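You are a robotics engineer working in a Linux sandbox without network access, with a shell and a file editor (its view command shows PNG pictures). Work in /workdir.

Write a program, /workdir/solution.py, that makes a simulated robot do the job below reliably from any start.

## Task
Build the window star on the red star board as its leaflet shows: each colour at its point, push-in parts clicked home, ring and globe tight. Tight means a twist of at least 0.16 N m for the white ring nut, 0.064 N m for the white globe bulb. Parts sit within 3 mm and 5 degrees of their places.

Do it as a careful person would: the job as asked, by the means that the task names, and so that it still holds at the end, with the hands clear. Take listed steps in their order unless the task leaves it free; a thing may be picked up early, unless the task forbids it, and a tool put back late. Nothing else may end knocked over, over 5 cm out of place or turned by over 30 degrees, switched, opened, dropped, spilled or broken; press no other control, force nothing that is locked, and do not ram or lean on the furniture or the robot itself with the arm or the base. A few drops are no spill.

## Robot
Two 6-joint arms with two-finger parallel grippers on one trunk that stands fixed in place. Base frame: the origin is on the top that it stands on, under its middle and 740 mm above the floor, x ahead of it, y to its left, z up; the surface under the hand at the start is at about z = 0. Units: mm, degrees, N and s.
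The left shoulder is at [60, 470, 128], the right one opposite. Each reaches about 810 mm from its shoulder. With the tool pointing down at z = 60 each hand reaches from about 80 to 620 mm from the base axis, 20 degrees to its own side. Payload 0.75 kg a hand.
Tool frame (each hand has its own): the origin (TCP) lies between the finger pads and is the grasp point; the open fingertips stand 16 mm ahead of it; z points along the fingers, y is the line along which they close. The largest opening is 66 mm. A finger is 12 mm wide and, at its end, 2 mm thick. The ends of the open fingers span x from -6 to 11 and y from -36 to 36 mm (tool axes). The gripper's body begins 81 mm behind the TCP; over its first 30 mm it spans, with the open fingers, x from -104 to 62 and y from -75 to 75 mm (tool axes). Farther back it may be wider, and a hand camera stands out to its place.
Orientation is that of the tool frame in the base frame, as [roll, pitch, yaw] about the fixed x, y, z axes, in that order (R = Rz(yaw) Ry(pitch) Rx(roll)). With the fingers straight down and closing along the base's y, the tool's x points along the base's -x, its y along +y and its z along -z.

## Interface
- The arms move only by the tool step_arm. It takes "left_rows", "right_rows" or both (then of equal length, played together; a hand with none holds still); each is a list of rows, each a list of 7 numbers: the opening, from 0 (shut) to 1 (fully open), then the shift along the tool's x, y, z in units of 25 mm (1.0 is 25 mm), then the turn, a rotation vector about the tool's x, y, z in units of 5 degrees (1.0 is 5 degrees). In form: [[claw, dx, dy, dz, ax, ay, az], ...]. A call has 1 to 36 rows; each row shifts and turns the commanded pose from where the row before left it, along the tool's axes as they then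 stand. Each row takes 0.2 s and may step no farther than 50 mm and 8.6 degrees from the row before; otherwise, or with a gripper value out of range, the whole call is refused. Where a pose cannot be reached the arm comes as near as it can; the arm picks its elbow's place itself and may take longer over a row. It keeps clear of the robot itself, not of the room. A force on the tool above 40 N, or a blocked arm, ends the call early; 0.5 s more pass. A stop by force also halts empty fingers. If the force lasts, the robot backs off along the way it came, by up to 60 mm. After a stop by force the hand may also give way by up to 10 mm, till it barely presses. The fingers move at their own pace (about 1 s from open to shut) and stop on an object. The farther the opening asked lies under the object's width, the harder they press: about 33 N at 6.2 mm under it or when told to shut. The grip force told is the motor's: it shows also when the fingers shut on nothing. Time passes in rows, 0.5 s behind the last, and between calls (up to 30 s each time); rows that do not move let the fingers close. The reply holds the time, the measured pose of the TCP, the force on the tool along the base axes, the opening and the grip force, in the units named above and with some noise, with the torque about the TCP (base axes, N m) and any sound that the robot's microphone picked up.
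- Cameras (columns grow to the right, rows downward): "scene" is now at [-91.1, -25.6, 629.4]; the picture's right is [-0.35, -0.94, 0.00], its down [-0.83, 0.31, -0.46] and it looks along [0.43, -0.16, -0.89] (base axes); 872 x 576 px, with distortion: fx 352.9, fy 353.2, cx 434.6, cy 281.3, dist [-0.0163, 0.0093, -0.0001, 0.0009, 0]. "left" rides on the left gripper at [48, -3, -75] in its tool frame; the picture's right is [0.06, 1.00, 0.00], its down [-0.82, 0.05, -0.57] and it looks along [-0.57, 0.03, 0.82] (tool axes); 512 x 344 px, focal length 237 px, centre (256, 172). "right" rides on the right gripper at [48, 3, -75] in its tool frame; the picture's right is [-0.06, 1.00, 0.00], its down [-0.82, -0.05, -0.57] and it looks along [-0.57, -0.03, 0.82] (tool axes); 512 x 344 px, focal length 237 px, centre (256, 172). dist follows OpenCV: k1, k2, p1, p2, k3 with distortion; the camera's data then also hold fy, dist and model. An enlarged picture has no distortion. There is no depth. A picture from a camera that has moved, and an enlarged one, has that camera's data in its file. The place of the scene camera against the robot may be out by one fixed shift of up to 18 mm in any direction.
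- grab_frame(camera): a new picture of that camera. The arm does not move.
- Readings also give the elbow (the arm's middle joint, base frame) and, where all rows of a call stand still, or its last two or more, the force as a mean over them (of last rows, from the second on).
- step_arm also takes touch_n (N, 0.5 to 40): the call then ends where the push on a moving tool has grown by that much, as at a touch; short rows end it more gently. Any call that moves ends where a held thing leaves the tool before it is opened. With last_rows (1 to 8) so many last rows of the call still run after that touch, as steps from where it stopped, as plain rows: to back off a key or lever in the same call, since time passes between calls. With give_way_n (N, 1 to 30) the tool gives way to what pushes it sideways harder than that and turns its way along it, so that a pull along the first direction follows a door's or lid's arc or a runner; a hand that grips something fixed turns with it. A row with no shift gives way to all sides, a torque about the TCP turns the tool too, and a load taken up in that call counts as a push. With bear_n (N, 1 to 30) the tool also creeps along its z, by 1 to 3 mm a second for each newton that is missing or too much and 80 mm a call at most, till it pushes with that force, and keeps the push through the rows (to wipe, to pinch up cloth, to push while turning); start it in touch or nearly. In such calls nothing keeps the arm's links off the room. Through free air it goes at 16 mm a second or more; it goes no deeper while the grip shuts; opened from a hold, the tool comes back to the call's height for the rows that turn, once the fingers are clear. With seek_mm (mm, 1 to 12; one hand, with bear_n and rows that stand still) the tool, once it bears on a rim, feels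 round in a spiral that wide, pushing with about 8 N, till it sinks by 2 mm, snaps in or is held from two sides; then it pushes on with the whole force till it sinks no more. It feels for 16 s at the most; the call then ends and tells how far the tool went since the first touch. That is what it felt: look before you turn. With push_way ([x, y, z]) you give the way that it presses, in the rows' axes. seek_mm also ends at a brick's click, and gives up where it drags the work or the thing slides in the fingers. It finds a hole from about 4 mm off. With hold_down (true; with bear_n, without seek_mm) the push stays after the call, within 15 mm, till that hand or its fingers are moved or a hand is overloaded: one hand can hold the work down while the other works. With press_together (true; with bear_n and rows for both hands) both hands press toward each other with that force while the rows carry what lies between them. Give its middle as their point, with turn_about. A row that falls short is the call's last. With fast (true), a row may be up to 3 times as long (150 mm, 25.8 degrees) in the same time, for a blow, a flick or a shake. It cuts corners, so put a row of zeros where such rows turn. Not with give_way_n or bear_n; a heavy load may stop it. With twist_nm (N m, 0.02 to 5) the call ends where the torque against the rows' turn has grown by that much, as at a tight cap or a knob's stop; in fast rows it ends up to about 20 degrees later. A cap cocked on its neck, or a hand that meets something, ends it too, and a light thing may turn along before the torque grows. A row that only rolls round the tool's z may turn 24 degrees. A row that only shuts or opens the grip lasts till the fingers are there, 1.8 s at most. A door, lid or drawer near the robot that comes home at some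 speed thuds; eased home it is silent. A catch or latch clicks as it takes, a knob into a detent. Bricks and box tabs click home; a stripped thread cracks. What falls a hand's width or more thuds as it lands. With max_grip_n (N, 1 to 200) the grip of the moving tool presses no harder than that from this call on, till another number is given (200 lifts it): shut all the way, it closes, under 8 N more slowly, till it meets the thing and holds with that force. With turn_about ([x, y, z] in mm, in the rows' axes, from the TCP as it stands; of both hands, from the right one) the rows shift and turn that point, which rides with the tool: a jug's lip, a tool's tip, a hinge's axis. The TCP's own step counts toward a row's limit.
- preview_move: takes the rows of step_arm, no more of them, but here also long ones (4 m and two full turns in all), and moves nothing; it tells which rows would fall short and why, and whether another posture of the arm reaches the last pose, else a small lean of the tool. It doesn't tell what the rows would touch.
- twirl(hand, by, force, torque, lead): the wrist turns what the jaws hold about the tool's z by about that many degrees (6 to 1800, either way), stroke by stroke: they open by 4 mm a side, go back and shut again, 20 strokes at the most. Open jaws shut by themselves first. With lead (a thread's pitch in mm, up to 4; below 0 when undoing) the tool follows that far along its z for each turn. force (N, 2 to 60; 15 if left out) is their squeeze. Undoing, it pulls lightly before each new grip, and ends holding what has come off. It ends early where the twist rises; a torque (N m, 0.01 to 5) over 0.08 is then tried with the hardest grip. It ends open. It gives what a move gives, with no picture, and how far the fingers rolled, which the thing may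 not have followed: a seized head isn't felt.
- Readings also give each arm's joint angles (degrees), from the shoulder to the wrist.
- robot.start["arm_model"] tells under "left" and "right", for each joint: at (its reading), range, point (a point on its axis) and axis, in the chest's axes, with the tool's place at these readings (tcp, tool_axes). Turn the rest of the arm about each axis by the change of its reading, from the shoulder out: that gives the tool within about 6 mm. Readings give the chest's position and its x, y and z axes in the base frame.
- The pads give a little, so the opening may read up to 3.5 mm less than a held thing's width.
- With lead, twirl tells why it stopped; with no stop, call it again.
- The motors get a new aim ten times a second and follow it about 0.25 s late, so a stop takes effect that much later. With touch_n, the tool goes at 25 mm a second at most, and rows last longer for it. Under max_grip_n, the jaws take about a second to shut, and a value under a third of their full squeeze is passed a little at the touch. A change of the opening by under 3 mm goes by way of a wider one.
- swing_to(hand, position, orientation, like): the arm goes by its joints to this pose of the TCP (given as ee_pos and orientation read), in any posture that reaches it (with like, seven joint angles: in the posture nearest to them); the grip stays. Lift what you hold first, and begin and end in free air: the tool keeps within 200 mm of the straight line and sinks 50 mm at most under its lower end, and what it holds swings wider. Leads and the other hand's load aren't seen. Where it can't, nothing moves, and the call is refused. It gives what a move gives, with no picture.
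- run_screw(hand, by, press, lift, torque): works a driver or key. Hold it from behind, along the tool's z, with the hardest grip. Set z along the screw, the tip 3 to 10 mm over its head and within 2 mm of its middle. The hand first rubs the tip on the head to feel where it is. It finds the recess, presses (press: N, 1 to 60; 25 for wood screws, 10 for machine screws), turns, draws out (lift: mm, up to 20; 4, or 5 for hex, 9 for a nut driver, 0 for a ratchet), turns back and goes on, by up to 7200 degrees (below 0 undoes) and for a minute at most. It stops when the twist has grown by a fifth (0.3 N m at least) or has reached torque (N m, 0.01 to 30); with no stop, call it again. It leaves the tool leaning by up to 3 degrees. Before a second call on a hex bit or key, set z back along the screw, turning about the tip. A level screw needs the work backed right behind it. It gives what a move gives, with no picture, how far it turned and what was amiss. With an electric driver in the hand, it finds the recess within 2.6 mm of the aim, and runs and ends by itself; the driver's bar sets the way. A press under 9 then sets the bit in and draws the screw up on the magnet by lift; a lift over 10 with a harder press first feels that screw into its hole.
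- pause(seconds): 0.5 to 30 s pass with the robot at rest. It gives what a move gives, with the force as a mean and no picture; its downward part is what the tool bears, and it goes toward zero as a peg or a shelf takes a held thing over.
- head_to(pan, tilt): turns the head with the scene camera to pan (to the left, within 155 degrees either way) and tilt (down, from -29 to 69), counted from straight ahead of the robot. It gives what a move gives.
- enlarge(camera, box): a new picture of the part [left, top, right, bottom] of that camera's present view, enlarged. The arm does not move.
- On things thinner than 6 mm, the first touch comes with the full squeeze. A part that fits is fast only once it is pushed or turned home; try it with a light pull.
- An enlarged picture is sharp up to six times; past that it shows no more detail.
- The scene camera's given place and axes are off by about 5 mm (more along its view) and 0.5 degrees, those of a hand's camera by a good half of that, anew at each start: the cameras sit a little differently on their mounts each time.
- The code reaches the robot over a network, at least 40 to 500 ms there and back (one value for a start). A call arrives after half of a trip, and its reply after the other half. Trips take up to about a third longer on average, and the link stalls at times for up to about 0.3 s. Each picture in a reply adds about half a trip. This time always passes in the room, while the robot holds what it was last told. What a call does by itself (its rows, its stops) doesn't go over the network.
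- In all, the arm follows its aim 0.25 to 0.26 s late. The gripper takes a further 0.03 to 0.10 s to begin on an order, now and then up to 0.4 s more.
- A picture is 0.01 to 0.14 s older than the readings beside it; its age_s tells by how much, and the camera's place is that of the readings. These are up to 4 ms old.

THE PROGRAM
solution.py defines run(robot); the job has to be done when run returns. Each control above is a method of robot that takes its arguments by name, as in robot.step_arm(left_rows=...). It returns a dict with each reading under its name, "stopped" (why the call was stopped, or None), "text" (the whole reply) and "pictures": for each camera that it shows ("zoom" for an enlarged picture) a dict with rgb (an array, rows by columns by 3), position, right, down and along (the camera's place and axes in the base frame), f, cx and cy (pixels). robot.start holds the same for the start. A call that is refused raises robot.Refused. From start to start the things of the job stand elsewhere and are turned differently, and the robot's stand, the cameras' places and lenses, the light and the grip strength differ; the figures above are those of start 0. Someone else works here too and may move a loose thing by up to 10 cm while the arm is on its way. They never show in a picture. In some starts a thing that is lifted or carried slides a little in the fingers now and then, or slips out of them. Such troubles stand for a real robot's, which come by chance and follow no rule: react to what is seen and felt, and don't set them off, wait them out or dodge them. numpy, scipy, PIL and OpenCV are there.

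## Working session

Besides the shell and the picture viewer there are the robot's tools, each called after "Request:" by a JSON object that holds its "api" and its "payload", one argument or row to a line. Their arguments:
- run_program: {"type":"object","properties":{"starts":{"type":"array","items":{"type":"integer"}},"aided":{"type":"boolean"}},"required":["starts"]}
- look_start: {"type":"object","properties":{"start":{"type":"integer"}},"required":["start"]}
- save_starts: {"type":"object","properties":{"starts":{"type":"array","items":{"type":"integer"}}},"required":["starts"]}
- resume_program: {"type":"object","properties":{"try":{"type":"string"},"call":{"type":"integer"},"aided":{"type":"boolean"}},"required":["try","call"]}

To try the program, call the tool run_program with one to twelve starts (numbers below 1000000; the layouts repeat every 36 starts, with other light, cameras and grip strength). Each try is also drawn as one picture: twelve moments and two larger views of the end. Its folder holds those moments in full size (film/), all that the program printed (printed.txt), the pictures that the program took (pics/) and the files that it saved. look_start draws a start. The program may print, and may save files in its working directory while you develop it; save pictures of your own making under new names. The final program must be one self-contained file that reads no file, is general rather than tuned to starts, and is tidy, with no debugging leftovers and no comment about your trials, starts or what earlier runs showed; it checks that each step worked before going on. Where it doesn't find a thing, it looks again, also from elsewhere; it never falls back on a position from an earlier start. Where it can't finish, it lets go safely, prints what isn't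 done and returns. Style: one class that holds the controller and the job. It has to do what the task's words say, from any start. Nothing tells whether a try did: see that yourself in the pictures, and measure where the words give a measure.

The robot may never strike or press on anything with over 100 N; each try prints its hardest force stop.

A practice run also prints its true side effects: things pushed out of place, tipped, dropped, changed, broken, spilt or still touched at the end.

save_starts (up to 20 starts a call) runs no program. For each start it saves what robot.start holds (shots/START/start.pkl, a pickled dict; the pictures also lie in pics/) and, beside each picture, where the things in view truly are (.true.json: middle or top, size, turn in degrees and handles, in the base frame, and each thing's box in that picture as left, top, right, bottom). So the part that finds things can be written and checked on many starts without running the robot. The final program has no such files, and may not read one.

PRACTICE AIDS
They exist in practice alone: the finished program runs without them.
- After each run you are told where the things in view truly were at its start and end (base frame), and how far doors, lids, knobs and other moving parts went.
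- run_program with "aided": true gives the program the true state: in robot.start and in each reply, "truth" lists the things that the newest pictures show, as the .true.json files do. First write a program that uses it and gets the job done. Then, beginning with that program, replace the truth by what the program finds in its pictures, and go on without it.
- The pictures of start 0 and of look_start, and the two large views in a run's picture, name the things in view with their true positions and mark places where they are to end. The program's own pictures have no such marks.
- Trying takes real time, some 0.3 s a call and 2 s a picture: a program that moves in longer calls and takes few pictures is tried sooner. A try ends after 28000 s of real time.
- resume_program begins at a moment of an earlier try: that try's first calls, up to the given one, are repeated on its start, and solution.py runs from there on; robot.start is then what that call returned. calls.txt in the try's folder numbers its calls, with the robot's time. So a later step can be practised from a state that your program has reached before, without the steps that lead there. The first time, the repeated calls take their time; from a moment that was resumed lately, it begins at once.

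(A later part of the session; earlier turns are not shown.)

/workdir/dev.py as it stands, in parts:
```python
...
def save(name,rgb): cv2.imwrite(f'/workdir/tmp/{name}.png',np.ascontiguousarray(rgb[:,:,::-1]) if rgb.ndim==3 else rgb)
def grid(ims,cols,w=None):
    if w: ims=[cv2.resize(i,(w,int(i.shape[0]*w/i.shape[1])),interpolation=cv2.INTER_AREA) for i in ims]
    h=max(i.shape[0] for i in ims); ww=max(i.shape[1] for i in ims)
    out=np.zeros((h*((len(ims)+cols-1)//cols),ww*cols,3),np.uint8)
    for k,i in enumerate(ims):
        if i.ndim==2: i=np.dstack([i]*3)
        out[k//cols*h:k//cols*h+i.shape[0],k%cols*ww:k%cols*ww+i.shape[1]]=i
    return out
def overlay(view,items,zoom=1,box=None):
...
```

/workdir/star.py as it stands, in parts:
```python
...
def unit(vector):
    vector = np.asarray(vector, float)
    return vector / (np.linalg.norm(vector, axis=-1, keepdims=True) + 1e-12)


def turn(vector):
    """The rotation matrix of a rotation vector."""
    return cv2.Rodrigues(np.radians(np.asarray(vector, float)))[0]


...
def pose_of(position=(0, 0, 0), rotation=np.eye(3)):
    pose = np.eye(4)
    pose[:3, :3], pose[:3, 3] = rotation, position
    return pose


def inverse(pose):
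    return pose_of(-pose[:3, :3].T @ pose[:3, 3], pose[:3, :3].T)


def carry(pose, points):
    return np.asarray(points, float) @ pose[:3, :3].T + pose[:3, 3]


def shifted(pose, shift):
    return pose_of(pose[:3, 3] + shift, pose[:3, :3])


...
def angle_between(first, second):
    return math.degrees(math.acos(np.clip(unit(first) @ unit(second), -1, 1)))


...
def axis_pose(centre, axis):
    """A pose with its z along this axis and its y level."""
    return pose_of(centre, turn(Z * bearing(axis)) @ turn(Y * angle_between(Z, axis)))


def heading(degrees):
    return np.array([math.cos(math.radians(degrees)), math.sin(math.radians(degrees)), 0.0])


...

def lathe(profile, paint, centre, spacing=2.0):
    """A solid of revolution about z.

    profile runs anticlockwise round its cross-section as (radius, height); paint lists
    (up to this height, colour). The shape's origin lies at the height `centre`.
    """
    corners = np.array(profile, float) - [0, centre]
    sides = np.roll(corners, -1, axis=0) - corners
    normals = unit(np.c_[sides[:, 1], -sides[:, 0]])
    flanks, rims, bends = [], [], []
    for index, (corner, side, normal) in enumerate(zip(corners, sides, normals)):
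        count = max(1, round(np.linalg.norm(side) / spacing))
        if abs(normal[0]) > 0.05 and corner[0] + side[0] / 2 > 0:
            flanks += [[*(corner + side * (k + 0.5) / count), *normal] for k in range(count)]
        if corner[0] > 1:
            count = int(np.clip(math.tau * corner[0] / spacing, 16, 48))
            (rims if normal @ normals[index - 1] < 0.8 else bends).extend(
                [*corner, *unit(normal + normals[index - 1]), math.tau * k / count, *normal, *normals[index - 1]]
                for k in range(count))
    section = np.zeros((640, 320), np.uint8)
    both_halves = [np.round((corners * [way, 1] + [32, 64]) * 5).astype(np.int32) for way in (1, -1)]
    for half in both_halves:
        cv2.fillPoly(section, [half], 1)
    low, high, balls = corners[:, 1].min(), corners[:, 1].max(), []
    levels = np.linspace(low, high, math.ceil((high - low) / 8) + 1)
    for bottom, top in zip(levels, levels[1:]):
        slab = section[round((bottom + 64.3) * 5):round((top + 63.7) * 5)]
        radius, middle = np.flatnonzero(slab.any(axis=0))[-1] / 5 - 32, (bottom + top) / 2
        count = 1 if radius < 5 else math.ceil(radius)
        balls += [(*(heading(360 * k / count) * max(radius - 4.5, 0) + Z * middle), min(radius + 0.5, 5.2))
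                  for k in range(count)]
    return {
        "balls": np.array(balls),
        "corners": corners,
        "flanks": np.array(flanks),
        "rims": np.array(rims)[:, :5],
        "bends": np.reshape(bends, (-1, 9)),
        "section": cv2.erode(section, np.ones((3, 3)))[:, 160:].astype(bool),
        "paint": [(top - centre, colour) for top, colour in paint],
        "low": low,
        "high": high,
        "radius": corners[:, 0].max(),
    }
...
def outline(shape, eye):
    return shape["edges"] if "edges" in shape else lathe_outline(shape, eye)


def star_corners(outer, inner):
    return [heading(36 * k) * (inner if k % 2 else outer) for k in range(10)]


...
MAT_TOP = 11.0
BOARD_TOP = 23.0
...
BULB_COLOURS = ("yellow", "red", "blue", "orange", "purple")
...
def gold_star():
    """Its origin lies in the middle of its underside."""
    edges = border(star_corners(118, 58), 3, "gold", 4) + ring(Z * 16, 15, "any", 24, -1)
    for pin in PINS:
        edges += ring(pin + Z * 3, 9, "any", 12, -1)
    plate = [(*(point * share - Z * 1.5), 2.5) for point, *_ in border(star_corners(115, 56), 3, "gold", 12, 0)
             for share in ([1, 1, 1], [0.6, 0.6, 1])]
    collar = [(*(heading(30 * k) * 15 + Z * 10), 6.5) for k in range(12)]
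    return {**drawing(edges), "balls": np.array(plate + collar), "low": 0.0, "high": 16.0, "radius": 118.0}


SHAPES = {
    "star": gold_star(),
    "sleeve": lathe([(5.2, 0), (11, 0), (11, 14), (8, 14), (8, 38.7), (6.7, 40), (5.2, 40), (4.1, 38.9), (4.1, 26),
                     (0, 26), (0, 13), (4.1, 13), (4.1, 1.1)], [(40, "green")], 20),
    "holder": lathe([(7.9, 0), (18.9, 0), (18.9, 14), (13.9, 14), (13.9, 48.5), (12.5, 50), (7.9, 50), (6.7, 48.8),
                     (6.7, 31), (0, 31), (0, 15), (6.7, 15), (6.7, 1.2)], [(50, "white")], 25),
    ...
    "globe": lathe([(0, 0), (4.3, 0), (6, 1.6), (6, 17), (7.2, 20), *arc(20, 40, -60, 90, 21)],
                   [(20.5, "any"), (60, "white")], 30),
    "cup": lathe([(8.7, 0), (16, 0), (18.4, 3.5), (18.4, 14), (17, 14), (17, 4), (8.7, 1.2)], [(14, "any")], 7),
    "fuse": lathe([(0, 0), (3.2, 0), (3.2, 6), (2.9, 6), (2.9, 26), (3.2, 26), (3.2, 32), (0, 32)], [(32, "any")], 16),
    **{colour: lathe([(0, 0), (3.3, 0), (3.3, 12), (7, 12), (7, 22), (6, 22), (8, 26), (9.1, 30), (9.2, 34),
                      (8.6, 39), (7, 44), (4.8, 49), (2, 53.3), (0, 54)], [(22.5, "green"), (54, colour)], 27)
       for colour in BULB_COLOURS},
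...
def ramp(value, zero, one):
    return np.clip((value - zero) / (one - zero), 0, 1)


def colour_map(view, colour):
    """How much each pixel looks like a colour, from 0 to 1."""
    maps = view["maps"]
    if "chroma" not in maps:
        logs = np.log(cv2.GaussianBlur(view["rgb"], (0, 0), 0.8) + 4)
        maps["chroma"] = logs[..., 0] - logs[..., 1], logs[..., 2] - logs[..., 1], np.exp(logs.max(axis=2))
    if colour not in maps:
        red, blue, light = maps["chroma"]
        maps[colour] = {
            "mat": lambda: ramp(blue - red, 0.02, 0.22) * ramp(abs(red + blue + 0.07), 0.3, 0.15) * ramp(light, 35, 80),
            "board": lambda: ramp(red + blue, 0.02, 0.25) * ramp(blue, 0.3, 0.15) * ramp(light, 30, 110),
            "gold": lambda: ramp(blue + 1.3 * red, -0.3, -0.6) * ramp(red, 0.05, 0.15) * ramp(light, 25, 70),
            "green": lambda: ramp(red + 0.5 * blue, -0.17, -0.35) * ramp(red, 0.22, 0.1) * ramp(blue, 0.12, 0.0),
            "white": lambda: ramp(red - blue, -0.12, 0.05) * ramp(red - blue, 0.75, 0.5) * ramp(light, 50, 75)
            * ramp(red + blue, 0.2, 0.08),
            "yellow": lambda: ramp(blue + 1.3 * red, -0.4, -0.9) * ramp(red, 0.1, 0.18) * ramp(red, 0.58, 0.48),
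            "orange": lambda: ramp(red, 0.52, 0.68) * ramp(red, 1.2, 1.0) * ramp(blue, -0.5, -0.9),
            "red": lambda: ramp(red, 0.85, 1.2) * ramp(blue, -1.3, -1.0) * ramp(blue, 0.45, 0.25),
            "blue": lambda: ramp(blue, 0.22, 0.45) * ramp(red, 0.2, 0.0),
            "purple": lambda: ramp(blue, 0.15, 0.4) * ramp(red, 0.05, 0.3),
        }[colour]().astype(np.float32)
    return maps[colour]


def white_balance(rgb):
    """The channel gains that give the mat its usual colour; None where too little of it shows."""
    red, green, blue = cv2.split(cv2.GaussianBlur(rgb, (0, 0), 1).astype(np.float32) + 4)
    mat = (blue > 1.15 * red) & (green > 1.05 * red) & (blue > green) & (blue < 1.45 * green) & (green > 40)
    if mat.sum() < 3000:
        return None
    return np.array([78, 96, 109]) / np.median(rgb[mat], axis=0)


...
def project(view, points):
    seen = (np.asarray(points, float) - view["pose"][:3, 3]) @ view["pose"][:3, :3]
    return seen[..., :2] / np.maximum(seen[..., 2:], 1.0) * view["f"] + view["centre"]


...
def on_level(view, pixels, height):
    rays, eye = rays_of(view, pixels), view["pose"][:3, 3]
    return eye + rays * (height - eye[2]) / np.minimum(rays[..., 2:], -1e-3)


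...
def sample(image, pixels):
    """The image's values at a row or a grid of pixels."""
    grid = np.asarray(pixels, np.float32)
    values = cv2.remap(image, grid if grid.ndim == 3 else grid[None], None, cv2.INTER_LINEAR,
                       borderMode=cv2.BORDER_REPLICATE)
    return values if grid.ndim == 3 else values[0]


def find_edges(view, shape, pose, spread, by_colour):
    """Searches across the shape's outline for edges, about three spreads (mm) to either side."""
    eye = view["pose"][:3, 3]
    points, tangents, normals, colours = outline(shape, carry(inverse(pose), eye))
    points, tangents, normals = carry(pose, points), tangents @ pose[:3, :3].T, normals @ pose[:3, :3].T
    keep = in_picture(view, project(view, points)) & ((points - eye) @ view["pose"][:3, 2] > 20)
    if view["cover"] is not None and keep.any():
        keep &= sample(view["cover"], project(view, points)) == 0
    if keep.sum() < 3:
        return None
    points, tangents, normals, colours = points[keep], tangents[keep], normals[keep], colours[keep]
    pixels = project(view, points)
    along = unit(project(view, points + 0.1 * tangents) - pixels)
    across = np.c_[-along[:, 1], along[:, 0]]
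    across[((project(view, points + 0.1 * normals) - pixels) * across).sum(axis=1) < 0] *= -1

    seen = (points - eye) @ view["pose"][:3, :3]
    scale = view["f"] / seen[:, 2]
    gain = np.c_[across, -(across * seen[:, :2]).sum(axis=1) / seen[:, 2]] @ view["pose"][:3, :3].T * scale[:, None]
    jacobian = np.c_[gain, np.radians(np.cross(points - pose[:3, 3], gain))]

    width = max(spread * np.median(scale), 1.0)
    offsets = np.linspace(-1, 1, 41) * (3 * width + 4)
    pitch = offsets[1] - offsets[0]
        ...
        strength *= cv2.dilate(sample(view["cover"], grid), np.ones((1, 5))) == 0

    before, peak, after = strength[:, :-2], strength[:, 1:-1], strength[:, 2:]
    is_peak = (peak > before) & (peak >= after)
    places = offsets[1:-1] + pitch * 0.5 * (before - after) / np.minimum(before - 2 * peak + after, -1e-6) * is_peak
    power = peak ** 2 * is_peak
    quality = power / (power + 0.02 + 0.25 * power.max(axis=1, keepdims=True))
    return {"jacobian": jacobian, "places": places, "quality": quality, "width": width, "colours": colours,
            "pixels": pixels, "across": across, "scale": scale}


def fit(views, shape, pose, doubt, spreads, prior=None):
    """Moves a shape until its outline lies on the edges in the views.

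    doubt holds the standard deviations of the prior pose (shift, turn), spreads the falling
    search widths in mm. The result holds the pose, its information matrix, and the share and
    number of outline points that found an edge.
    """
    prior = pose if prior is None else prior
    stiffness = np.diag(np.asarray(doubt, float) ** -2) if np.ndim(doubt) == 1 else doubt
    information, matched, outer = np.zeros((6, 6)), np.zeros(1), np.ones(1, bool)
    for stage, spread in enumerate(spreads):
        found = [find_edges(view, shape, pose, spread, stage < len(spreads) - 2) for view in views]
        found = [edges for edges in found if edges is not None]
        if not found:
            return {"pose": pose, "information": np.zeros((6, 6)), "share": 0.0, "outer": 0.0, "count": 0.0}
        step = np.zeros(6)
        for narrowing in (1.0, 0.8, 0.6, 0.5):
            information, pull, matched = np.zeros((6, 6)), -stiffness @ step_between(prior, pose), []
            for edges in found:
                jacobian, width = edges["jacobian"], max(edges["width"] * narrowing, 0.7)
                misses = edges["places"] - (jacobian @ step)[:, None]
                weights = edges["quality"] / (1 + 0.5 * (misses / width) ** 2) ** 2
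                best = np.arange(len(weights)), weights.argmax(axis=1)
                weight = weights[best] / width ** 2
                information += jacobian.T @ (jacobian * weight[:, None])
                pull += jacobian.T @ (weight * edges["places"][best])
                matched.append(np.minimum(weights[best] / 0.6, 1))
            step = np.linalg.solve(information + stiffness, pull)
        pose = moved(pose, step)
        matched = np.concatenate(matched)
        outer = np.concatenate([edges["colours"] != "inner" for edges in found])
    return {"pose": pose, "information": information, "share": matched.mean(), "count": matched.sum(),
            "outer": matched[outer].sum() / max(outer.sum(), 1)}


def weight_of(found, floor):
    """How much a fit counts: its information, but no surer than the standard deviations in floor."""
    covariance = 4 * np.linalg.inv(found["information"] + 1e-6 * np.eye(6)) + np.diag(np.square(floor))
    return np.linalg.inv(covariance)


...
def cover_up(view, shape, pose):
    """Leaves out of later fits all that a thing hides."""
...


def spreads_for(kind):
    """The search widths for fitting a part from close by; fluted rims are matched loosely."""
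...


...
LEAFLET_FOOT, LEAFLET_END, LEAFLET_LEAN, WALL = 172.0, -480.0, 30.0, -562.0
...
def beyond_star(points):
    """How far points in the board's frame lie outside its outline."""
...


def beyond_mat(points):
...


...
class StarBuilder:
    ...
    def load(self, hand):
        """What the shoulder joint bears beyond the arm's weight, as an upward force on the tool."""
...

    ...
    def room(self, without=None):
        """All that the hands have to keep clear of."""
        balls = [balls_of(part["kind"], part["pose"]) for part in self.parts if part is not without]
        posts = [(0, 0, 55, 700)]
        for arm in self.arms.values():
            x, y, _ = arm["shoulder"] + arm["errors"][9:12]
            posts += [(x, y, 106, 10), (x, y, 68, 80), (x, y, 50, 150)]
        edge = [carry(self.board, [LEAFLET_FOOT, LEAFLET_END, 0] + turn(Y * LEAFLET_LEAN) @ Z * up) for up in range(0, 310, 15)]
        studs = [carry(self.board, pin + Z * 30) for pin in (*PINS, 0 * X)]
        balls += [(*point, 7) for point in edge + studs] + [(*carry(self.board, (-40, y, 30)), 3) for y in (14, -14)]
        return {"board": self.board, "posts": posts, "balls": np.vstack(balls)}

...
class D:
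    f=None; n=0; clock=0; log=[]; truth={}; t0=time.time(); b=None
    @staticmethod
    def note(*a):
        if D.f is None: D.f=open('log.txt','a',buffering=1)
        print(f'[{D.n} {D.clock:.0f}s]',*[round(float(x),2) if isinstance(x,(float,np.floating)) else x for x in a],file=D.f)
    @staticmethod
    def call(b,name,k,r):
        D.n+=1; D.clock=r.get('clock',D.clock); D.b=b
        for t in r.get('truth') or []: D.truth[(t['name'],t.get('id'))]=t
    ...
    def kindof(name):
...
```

View /workdir/tmp/a.png

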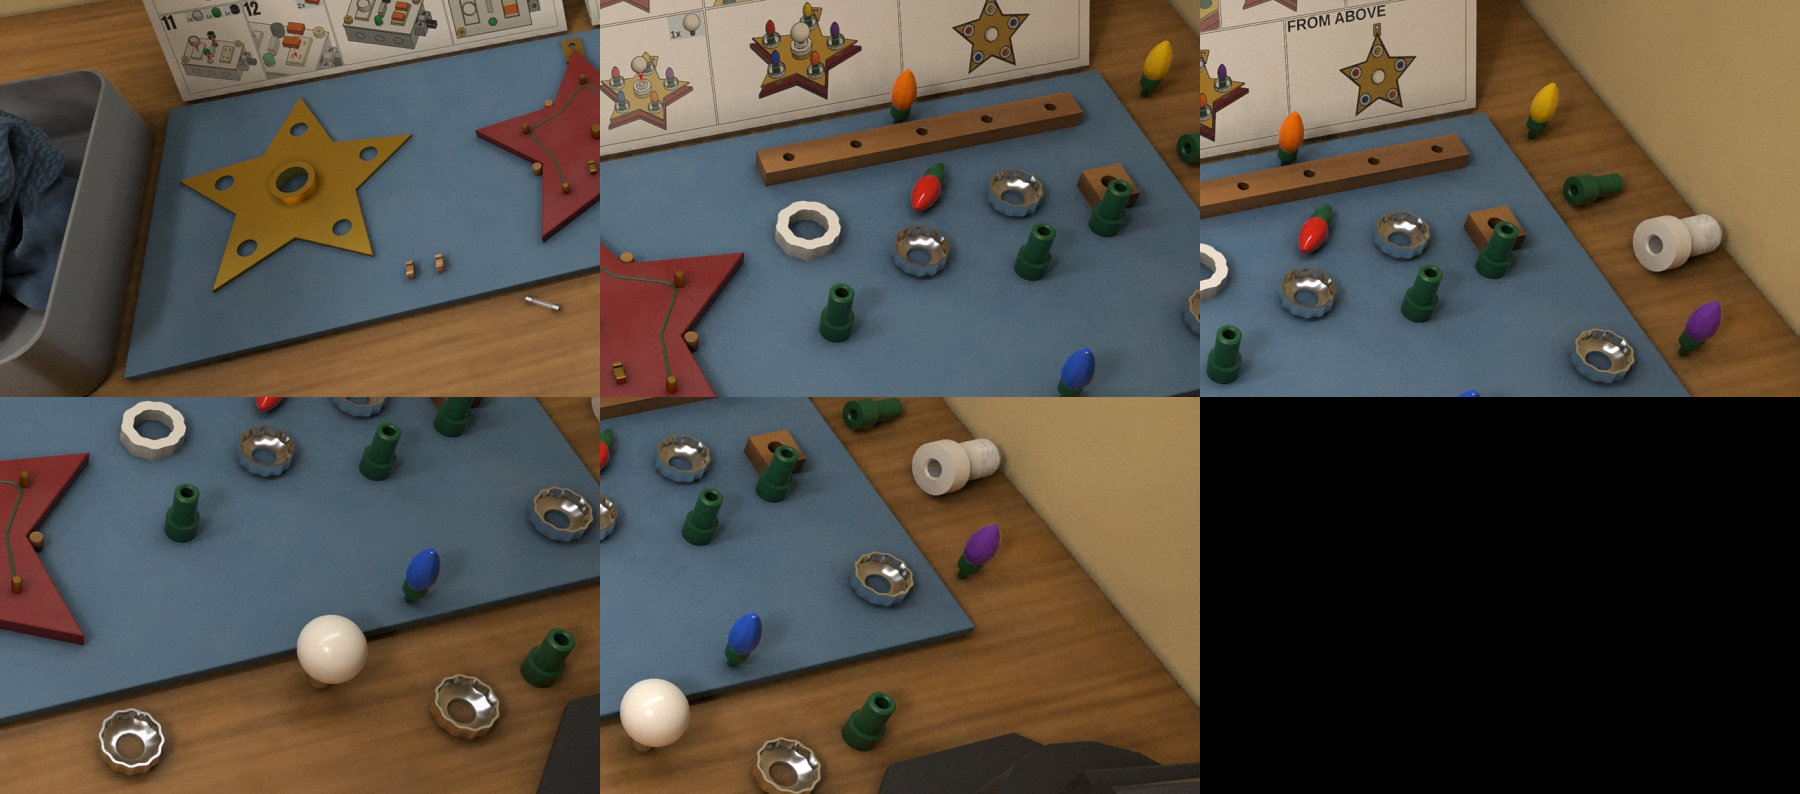

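```bash
cd /workdir && python - <<'E'
s=open('src/b_shapes.py').read()
s=s.replace('def lathe(profile, paint, centre, spacing=2.0):','def lathe(profile, paint, centre, grooves=(), spacing=2.0):')
s=s.replace('''    (up to this height, colour). The shape's origin lies at the height `centre`.
''','''    (up to this height, colour), grooves the (radius, height) of lines round it. The shape's
    origin lies at the height `centre`.
''')
s=s.replace('''    section = np.zeros((640''','''    rims += [[radius, height - centre, 1, 0, math.tau * k / 16, 1, 0, 1, 0] for radius, height in grooves for k in range(16)]
    section = np.zeros((640''')
s=s.replace('''        "corners": corners,
''','''        "hull": np.array([heading(angle) * radius + Z * height for angle in range(0, 360, 30)
                          for radius, height in cv2.convexHull(corners.astype(np.float32))[:, 0]]),
''')
open('src/b_shapes.py','w').write(s)
s=open('src/c_kit.py').read()
s=s.replace('''[(20.5, "any"), (60, "white")], 30)''','''[(20.5, "any"), (60, "white")], 30, [(6, height) for height in (4, 6.7, 9.4, 12.1, 14.8)])''')
s=s.replace('''"balls": np.array(plate + collar), "low": 0.0, "high": 16.0, "radius": 118.0}''','''"balls": np.array(plate + collar), "hull": np.array(star_corners(60, 50)),
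            "low": 0.0, "high": 16.0, "radius": 118.0}''')
s=s.replace('''(8, 26), (9.1, 30), (9.2, 34),
                      (8.6, 39), (7, 44), (4.8, 49), (2, 53.3), (0, 54)]''','''(8.2, 26), (9.3, 30), (9.4, 34),
                      (8.8, 39), (7.2, 44), (4.9, 49), (2, 53.3), (0, 54)]''')
open('src/c_kit.py','w').write(s)
s=open('src/d_fit.py').read()
a=s.index('    information, matched, outer = np.zeros'); b=s.index('    for stage, spread')
s=s[:a]+s[b:]
s=s.replace('''"share": 0.0, "outer": 0.0, "count": 0.0}''','''"share": 0.0, "count": 0.0}''')
a=s.index('        matched = np.concatenate(matched)'); b=s.index('def weight_of')
s=s[:a]+'''    matched = np.concatenate(matched)
    return {"pose": pose, "information": information, "share": matched.mean(), "count": matched.sum(),
            "matched": matched, "edges": found[0]}


'''+s[b:]
open('src/d_fit.py','w').write(s)
E
cat > src/fb_find.py <<'E'
# ---------------------------------------------------------------- finding parts

# The colour that gives a part away, and the angles from the upright at which it can rest.
LOOKS = {
    "star": ("gold", (0,)),
    "globe": ("white", (0, 70, 125, 180)),
    "holder": ("white", (0, 98, 180)),
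    "nut": ("white", (0, 30, 90)),
    **{colour: (colour, (0, 40, 84)) for colour in BULB_COLOURS},
    "sleeve": ("green", (0, 97, 180)),
    "cup": ("glint", (0, 22, 45, 90, 180)),
    "fuse": ("glint", (90,)),
}


def floor_height(room, points):
    local = carry(inverse(room["board"]), points)
    return np.where(beyond_star(local) < 0, room["deck"], np.where(beyond_mat(local) < 0, MAT_TOP, 0.0))


def on_bench(room, point, margin):
    """Whether a point lies over the table, in front of the leaflets and the wall."""
    local = carry(inverse(room["board"]), point)
    behind = min((local - X * LEAFLET_FOOT) @ turn(Y * LEAFLET_LEAN) @ X, local[1] - LEAFLET_END)
    return behind < margin and WALL - margin < local[1] < 445 and -420 < local[0] < 370


def rested(room, kind, pose, eye):
    """The pose slid along the line of sight until the part rests on what is under it."""
    ray = pose[:3, 3] - eye
    shifts = np.linspace(40, -40, 81)[:, None] * ray / min(ray[2], -1)
    points = carry(pose, SHAPES[kind]["hull"]) + shifts[:, None]
    gaps = (points[..., 2] - floor_height(room, points)).min(axis=1)
    first = np.argmax(gaps < 0.5)
    return shifted(pose, shifts[first] - Z * max(gaps[first], -0.5))


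def shrunk(view, scale):
    """The view at a lower resolution."""
    rgb = cv2.resize(view["rgb"], None, fx=scale, fy=scale, interpolation=cv2.INTER_AREA)
    cover = cv2.resize(view["cover"], rgb.shape[1::-1], interpolation=cv2.INTER_NEAREST)
    return dict(view, rgb=rgb, cover=cover, maps={}, f=view["f"] * scale, centre=(view["centre"] + 0.5) * scale - 0.5)


def edge_maps(view):
    """For each of eight directions, how near each pixel is to an edge that faces that way."""
    if "edges" not in view["maps"]:
        smooth = cv2.GaussianBlur(view["rgb"], (0, 0), 0.6)
        right, down = cv2.Sobel(smooth, -1, 1, 0, scale=1 / 8), cv2.Sobel(smooth, -1, 0, 1, scale=1 / 8)
        doubled = ((right + 1j * down) ** 2).sum(axis=2)
        strength = ramp(np.sqrt(np.abs(doubled)) / (12 + 0.15 * smooth.mean(axis=2)), 0.08, 0.35)
        maps = [(strength * np.maximum(np.cos(np.angle(doubled) - math.tau * k / 8), 0) ** 2).astype(np.float32)
                for k in range(8)]
        view["maps"]["edges"] = np.array([cv2.GaussianBlur(edges, (0, 0), 0.8) for edges in maps])
    return view["maps"]["edges"]


def seeds_of(room, view, kind):
    """The points near which such a part may lie."""
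    blur, least = {"star": (30, 0.4), "fuse": (3, 0.12), "cup": (9, 0.1), "nut": (10, 0.25)}.get(kind, (5, 0.35))
    shade = cv2.GaussianBlur(colour_map(view, LOOKS[kind][0]) * (view["cover"] == 0), (0, 0), blur)
    pixels = np.argwhere((shade > least) & (shade == cv2.dilate(shade, np.ones((15, 15)))))
    seeds = []
    for pixel in sorted(pixels, key=lambda pixel: -shade[tuple(pixel)]):
        point = on_level(view, pixel[::-1], 8 + 0.8 * SHAPES[kind]["high"])
        if on_bench(room, point, 30) and all(np.linalg.norm(point - other) > 20 for other in seeds):
            seeds.append(point)
    return seeds[:10]


def guesses_at(view, kind, seed):
    """For each way that a part can rest, the pose near a seed that suits the view best, the best first."""
    eye, shape, guesses = view["pose"][:3, 3], SHAPES[kind], []
    reach = np.arange(-24, 25, 2)
    shifts = np.stack(np.meshgrid(reach, reach), axis=-1).reshape(-1, 1, 2)
    if kind == "star":
        poses = [pose_of(seed, turn(Z * yaw)) for yaw in range(0, 72, 4)]
    else:
        poses = [pose_of(seed, turn(Z * yaw) @ turn(Y * tilt)) for tilt in LOOKS[kind][1]
                 for yaw in np.linspace(0, 180 if kind == "fuse" else 360, round(17 * math.sin(math.radians(tilt))) + 1, False)]

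    def pick(maps, layers, pixels):
        columns, rows = np.moveaxis(np.round(pixels).astype(int) + shifts, -1, 0)
        rows, columns = np.clip(rows, 0, maps.shape[1] - 1), np.clip(columns, 0, maps.shape[2] - 1)
        return maps[layers, rows, columns]

    edges = edge_maps(view) * (view["cover"] == 0)
    for pose in poses:
        points, tangents, normals, colours = (column[::2] for column in outline(shape, carry(inverse(pose), eye)))
        pixels = project(view, carry(pose, points))
        across = across_edges(view, carry(pose, points), tangents @ pose[:3, :3].T, normals @ pose[:3, :3].T)
        layers = np.round(np.arctan2(across[:, 1], across[:, 0]) * 16 / math.tau).astype(int) % 8
        scores = pick(edges, layers, pixels).mean(axis=1)
        painted = (colours != "inner") & (colours != "any")
        for colour in set(colours[painted]):
            shade, chosen = colour_map(view, colour)[None], colours == colour
            scores += 0.6 * (pick(shade, 0, (pixels - 2.5 * across)[chosen])
                             - 0.5 * pick(shade, 0, (pixels + 2.5 * across)[chosen])).sum(axis=1) / painted.sum()
        if kind == "globe":
            scores += (pick(edges, layers[~painted], pixels[~painted]) - 0.15).sum(axis=1) / 40
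        centre = on_level(view, project(view, seed) + shifts[scores.argmax(), 0], seed[2])
        guesses.append((scores.max() + 0.04 * (pose[2, 2] > 0.99), pose_of(centre, pose[:3, :3])))
    return sorted(guesses, key=lambda guess: -guess[0])


def merit(view, kind, found):
    """How well a fit shows that the part is there."""
    if found["count"] < 15:
        return 0.0
    edges, pose = found["edges"], found["pose"]
    painted = (edges["colours"] != "inner") & (edges["colours"] != "any")
    inside = edges["pixels"] - 2 * edges["scale"][:, None] * edges["across"]
    fill = [sample(colour_map(view, colour), inside[edges["colours"] == colour]) for colour in set(edges["colours"][painted])]
    score = found["share"]
    if kind == "globe":
        score = found["matched"][painted].mean() + (found["matched"][~painted] - 0.35).sum() / 80 if painted.any() else 0
    if kind == "fuse":
        cap = np.array([(0, y, z) for y in (-1.5, 0, 1.5) for z in (11.5, 13, 14.5)])
        ends = [[sample(view["rgb"], project(view, carry(pose, way * (cap + Z * beyond)))) for beyond in (0, 9)] for way in (1, -1)]
        score *= ramp(min(np.abs(np.log((end + 8) / (ground + 8))).mean() for end, ground in ends), 0.08, 0.25)
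    elif kind == "cup":
        disc = [heading(angle) * radius for angle in range(0, 360, 15) for radius in (10, 13, 16)]
        score *= ramp(sample(colour_map(view, "glint"), project(view, carry(pose, disc))).mean(), 0.02, 0.12)
    else:
        score *= ramp(np.concatenate(fill or [[0]]).mean(), 0.1, 0.5)
    return score * ramp(len(painted) / edges["total"], 0.3, 0.8)


def settle(room, view, kind, pose):
    """Fits a guess to the view."""
    eye, upright = view["pose"][:3, 3], abs(pose[2, 2]) > 0.995
    lean_doubt = 0.3 if upright else 12
    finest = max(spreads_for(kind)[-1], 1.3 * np.linalg.norm(pose[:3, 3] - eye) / view["f"])
    for spreads in ([3, 2, 1.5, 1.2], [1.2, finest]):
        found = fit([view], SHAPES[kind], rested(room, kind, pose, eye), [5, 5, 1.5, lean_doubt, lean_doubt, 12], spreads)
        pose = found["pose"]
    if kind != "star":
        pose = pose_of(pose[:3, 3]) if pose[2, 2] > 0.985 else axis_pose(pose[:3, 3], pose[:3, 2])
    return {"kind": kind, "pose": pose, "merit": merit(view, kind, found) + 0.05 * (pose[2, 2] > 0.99), "placed": False}


def find_parts(room, view, kinds, known=()):
    """The parts of these kinds that a view shows, apart from the known ones."""
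    middle = on_level(view, view["centre"], 20)
    view = dict(view, cover=np.zeros(view["rgb"].shape[:2], np.uint8) if view["cover"] is None else view["cover"].copy())
    small = shrunk(view, min(np.linalg.norm(middle - view["pose"][:3, 3]) / view["f"], 1))
    parts, hidden = [], list(known)
    for kind in (kind for kind in LOOKS if kind in kinds):
        tried = []
        while True:
            for part in hidden:
                for picture in (view, small):
                    if part["kind"] != "star":
                        cover_up(picture, SHAPES[part["kind"]], part["pose"])
            seeds = [seed for seed in seeds_of(room, small, kind) if all(np.linalg.norm(seed - old) > 8 for old in tried)]
            hidden = []
            for seed in seeds:
                tried.append(seed)
                guesses = guesses_at(small, kind, seed)
                fits = [settle(room, view, kind, pose) for score, pose in guesses[:4] if score > max(0.28, guesses[0][0] - 0.15)]
                best = max((part for part in fits if on_bench(room, part["pose"][:3, 3], 0)), key=lambda part: part["merit"], default=None)
                D.seen.append((kind, seed, guesses[0][0], best))  #dev
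                if best and best["merit"] > 0.4 and all(np.linalg.norm(best["pose"][:3, 3] - other["pose"][:3, 3]) > 16 for other in parts):
                    parts.append(best)
                    hidden.append(best)
            if not hidden:
                break
    return parts


E
python - <<'E'
s=open('/workdir/src/d_fit.py').read()
s=s.replace('''    along = unit(project(view, points + 0.1 * tangents) - pixels)
    across = np.c_[-along[:, 1], along[:, 0]]
    across[((project(view, points + 0.1 * normals) - pixels) * across).sum(axis=1) < 0] *= -1
''','''    across = across_edges(view, points, tangents, normals)
    along = across[:, ::-1] * [1, -1]
''')
s=s.replace('''def find_edges(''','''def across_edges(view, points, tangents, normals):
    """The directions in the picture that cross these edges outwards."""
    pixels = project(view, points)
    across = unit(project(view, points + 0.1 * tangents) - pixels)[:, ::-1] * [-1, 1]
    across[((project(view, points + 0.1 * normals) - pixels) * across).sum(axis=1) < 0] *= -1
    return across


def find_edges(''')
s=s.replace('''"pixels": pixels, "across": across, "scale": scale}''','''"pixels": pixels, "across": across, "scale": scale, "total": len(keep)}''')
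open('/workdir/src/d_fit.py','w').write(s)
s=open('/workdir/src/c_kit.py').read()
s=s.replace('''            "purple": lambda''','''            "glint": lambda: glints(view),
            "purple": lambda''')
s=s.replace('''def white_balance''','''def glints(view):
    """Spots of a few mm that are paler than what lies round them, as on metal and glass."""
    pale = np.log(cv2.GaussianBlur(view["rgb"], (0, 0), 0.7).min(axis=2) + 12)
    size = round(9 * view["f"] / np.linalg.norm(on_level(view, view["centre"], 20) - view["pose"][:3, 3]))
    return ramp(cv2.morphologyEx(pale, cv2.MORPH_TOPHAT, np.ones((max(size, 3),) * 2)), 0.15, 0.55)


def white_balance''')
open('/workdir/src/c_kit.py','w').write(s)
s=open('/workdir/src/g_control.py').read()
s=s.replace('''"posts": posts, "balls"''','''"deck": BOARD_TOP, "posts": posts, "balls"''')
open('/workdir/src/g_control.py','w').write(s)
E
sed -i 's/f=None; n=0;/f=None; seen=[]; n=0;/' exp/devtail.py
cat > exp/det1.py <<'E'
import sys,time; sys.path[:0]=['/workdir']
from dev import *
import star as S
ims=[]
for s in sys.argv[1:]:
    d=pickle.load(open(f'data/s{s}.pkl','rb')); room=dict(board=d['board'],deck=23); t=time.time(); P=[]; S.D.seen.clear()
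    for v in d['views']:
        v['rgb']=v['rgb'].astype(np.float32); parts=S.find_parts(room,v,list(S.LOOKS)); P+=parts
        im=overlay(v,[(S.SHAPES[p['kind']],p['pose']) for p in parts])
        for p in parts: cv2.putText(im,f"{p['kind'][:3]} {p['merit']:.2f}",tuple(S.project(v,p['pose'][:3,3]).astype(int)+[-40,-35]),0,.7,(255,255,0),2)
        ims.append(im)
    U=[]
    for p in sorted(P,key=lambda p:-p['merit']):
        if all(np.linalg.norm(p['pose'][:3,3]-q['pose'][:3,3])>16 for q in U): U.append(p)
    out=[]; left=[t for t in d['truth']]
    for p in sorted(U,key=lambda p:p['kind']):
        m=[t for t in left if kindof(t['name'])==p['kind'] and np.linalg.norm(t['centre']-p['pose'][:3,3])<20]; tl=S.angle_between(S.Z,p['pose'][:3,2])
        if m: left.remove(m[0]); e=np.linalg.norm(m[0]['centre']-p['pose'][:3,3]); out.append(f"{p['kind'][:3]} {p['merit']:.2f}"+(f" e{e:.0f}" if e>2.5 else '')+(f" t{tl:.0f}/{m[0]['tilt']}" if tl>3 or m[0]['tilt'] else ''))
        else: out.append(f"?{p['kind'][:3]} {p['merit']:.2f} {p['pose'][:2,3].round().astype(int)}"+(f" t{tl:.0f}" if tl>3 else ''))
    print(s,f'{time.time()-t:.1f}s',len(S.D.seen),len(U),'; '.join(out),'MISSED',[(kindof(t['name']),t['centre']) for t in left])
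save('a',grid(ims[-6:],3,600))
E
./mk.sh; python exp/det1.py 0 1 2 5 11 6
```

```text
0 41.2s 310 38 blu 0.77; ?cup 0.71 [ 425 -512] t50; cup 0.67; cup 0.63; cup 0.61 t43/45; cup 0.60 e3; cup 0.59; ?cup 0.59 [ 525 -463] t45; ?cup 0.49 [528 229] t45; ?cup 0.46 [526 205] t45; ?cup 0.42 [ 527 -438] t45; ?fus 0.69 [276  95] t82; ?fus 0.67 [333 -86] t95; fus 0.52 t86/0; ?fus 0.42 [ 364 -159] t105; glo 1.19; ?glo 0.74 [551  32] t134; ?glo 0.51 [ 341 -450] t135; ?glo 0.48 [554 286] t137; ?glo 0.48 [550 167] t122; hol 0.83; ?hol 0.42 [553 191] t97; nut 0.75; ?nut 0.63 [ 289 -634] t45; ?nut 0.59 [ 164 -633] t45; ?nut 0.41 [ 267 -633] t45; ?ora 0.82 [ 448 -391]; ?pur 0.77 [ 448 -240]; red 0.75; ?sle 0.88 [ 464 -559]; sle 0.87; ?sle 0.87 [ 224 -270]; sle 0.86; sle 0.86; sta 1.01 e13; yel 0.77; ?yel 0.43 [468 203] t39; ?yel 0.41 [403 289] t34 MISSED []
1 43.0s 300 32 blu 0.66; cup 0.66; cup 0.61; cup 0.60; cup 0.60; cup 0.60; ?cup 0.49 [478 -79] t85; ?fus 0.65 [275  95] t79; fus 0.58 e3 t87/0; ?fus 0.44 [ 491 -241] t98; glo 1.02; ?glo 0.68 [552  33] t134; ?glo 0.42 [536 164] t129; ?glo 0.42 [ 412 -310] t137; ?glo 0.41 [550 167] t123; ?glo 0.41 [558 102] t128; hol 0.62 e11; nut 0.77; ?nut 0.55 [ 357 -633] t46; ?nut 0.52 [ 317 -634] t46; ?nut 0.48 [ 177 -633] t45; ?ora 0.71 [ 398 -533]; ?pur 0.75 [ 287 -314]; red 0.84; ?sle 0.91 [ 209 -222]; sle 0.88; sle 0.85; ?sle 0.83 [ 241 -517]; sle 0.83; sta 1.01 e13; yel 0.78; ?yel 0.43 [405 290] t43 MISSED []
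2 44.4s 316 32 blu 0.82; cup 0.71; cup 0.68; cup 0.65; cup 0.64; cup 0.57; ?cup 0.43 [508 -91] t46; ?fus 0.70 [276  95] t81; ?fus 0.67 [328 -85] t94; ?fus 0.44 [ 490 -241] t99; glo 1.15; ?glo 0.66 [551  33] t134; ?glo 0.58 [ 555 -452] t127; ?glo 0.48 [ 558 -156] t180; ?glo 0.42 [550 167] t123; ?glo 0.41 [536 164] t129; ?glo 0.40 [558 102] t128; hol 0.82; nut 0.76; ?nut 0.53 [ 364 -633] t45; ?nut 0.51 [ 253 -633] t45; ?nut 0.49 [ 181 -634] t45; ?ora 0.67 [ 362 -532]; ?pur 0.72 [ 310 -414]; red 0.70; ?sle 0.86 [ 200 -347]; sle 0.85; sle 0.84; sle 0.83; ?sle 0.82 [ 434 -355]; sta 1.01 e13; yel 0.81 MISSED [('fuse', [184.0, -161.0, 3.0])]
5 42.4s 300 31 blu 0.67 e3 t75/75; cup 0.71; cup 0.68; cup 0.68; cup 0.62 t35/35; cup 0.56 e13; ?fus 0.64 [274  96] t79; ?fus 0.63 [332 -85] t95; fus 0.50 t91/0; ?fus 0.49 [ 383 -343] t76; ?fus 0.47 [ 366 -160] t115; ?fus 0.43 [ 347 -561] t93; glo 1.14; ?glo 0.47 [554 286] t139; ?glo 0.43 [550 167] t123; ?glo 0.43 [553  46] t125; hol 0.81; nut 0.70; ?nut 0.47 [ 240 -634] t47; ?nut 0.42 [ 153 -634] t46; ?ora 0.77 [ 515 -560]; ?pur 0.67 [ 266 -403]; red 0.76; sle 0.93; ?sle 0.89 [ 188 -247]; ?sle 0.83 [ 463 -510]; sle 0.82; sle 0.79; sta 1.01 e13; yel 0.78 e15; ?yel 0.41 [372 328] t47 MISSED []
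11 46.4s 314 33 blu 0.69; cup 0.68; cup 0.65; cup 0.61; cup 0.59; cup 0.58; ?cup 0.42 [531 187] t43; ?fus 0.66 [328 -85] t94; ?fus 0.62 [275  95] t79; fus 0.62 t88/150; ?fus 0.42 [ 363 -159] t102; glo 1.21 t180/180; ?glo 0.80 [551  32] t134; ?glo 0.68 [ 557 -475] t127; ?glo 0.53 [551 180] t122; ?glo 0.50 [549 271] t138; ?glo 0.47 [555 249] t133; ?glo 0.46 [ 557 -447] t131; ?glo 0.41 [556 293] t136; hol 0.82; nut 0.81; ?nut 0.57 [ 169 -633] t45; ?nut 0.51 [ 240 -633] t45; ?ora 0.71 [ 492 -471]; ?pur 0.85 [ 451 -268]; red 0.84; sle 0.89; ?sle 0.89 [ 183 -444]; sle 0.88; sle 0.86; ?sle 0.84 [ 462 -524]; sta 1.01 e13; yel 0.85 MISSED []
6 47.0s 320 32 blu 0.65; cup 0.69; cup 0.68; cup 0.64; cup 0.61; cup 0.59; ?cup 0.52 [484 -79] t85; ?cup 0.48 [413 286] t48; ?cup 0.46 [527 192] t45; ?fus 0.69 [327 -85] t93; ?fus 0.61 [274  95] t79; fus 0.42 e3 t85/0; ?fus 0.42 [ 360 -157] t89; glo 1.15; ?glo 0.74 [551  33] t133; ?glo 0.53 [ 359 -578] t125; ?glo 0.51 [ 553 -437] t130; ?glo 0.46 [536 164] t128; ?glo 0.45 [ 553 -464] t129; nut 0.75; ?nut 0.48 [ 235 -634] t46; ?nut 0.46 [ 175 -634] t46; ?ora 0.77 [ 513 -358]; ?pur 0.72 [ 282 -558]; red 0.80 t81/86; ?sle 0.87 [ 435 -578] t96; sle 0.86; sle 0.82; ?sle 0.82 [ 357 -394]; sle 0.82; sta 1.01 e13; yel 0.77 MISSED [('holder', [365.0, -602.0, 17.0])]
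```

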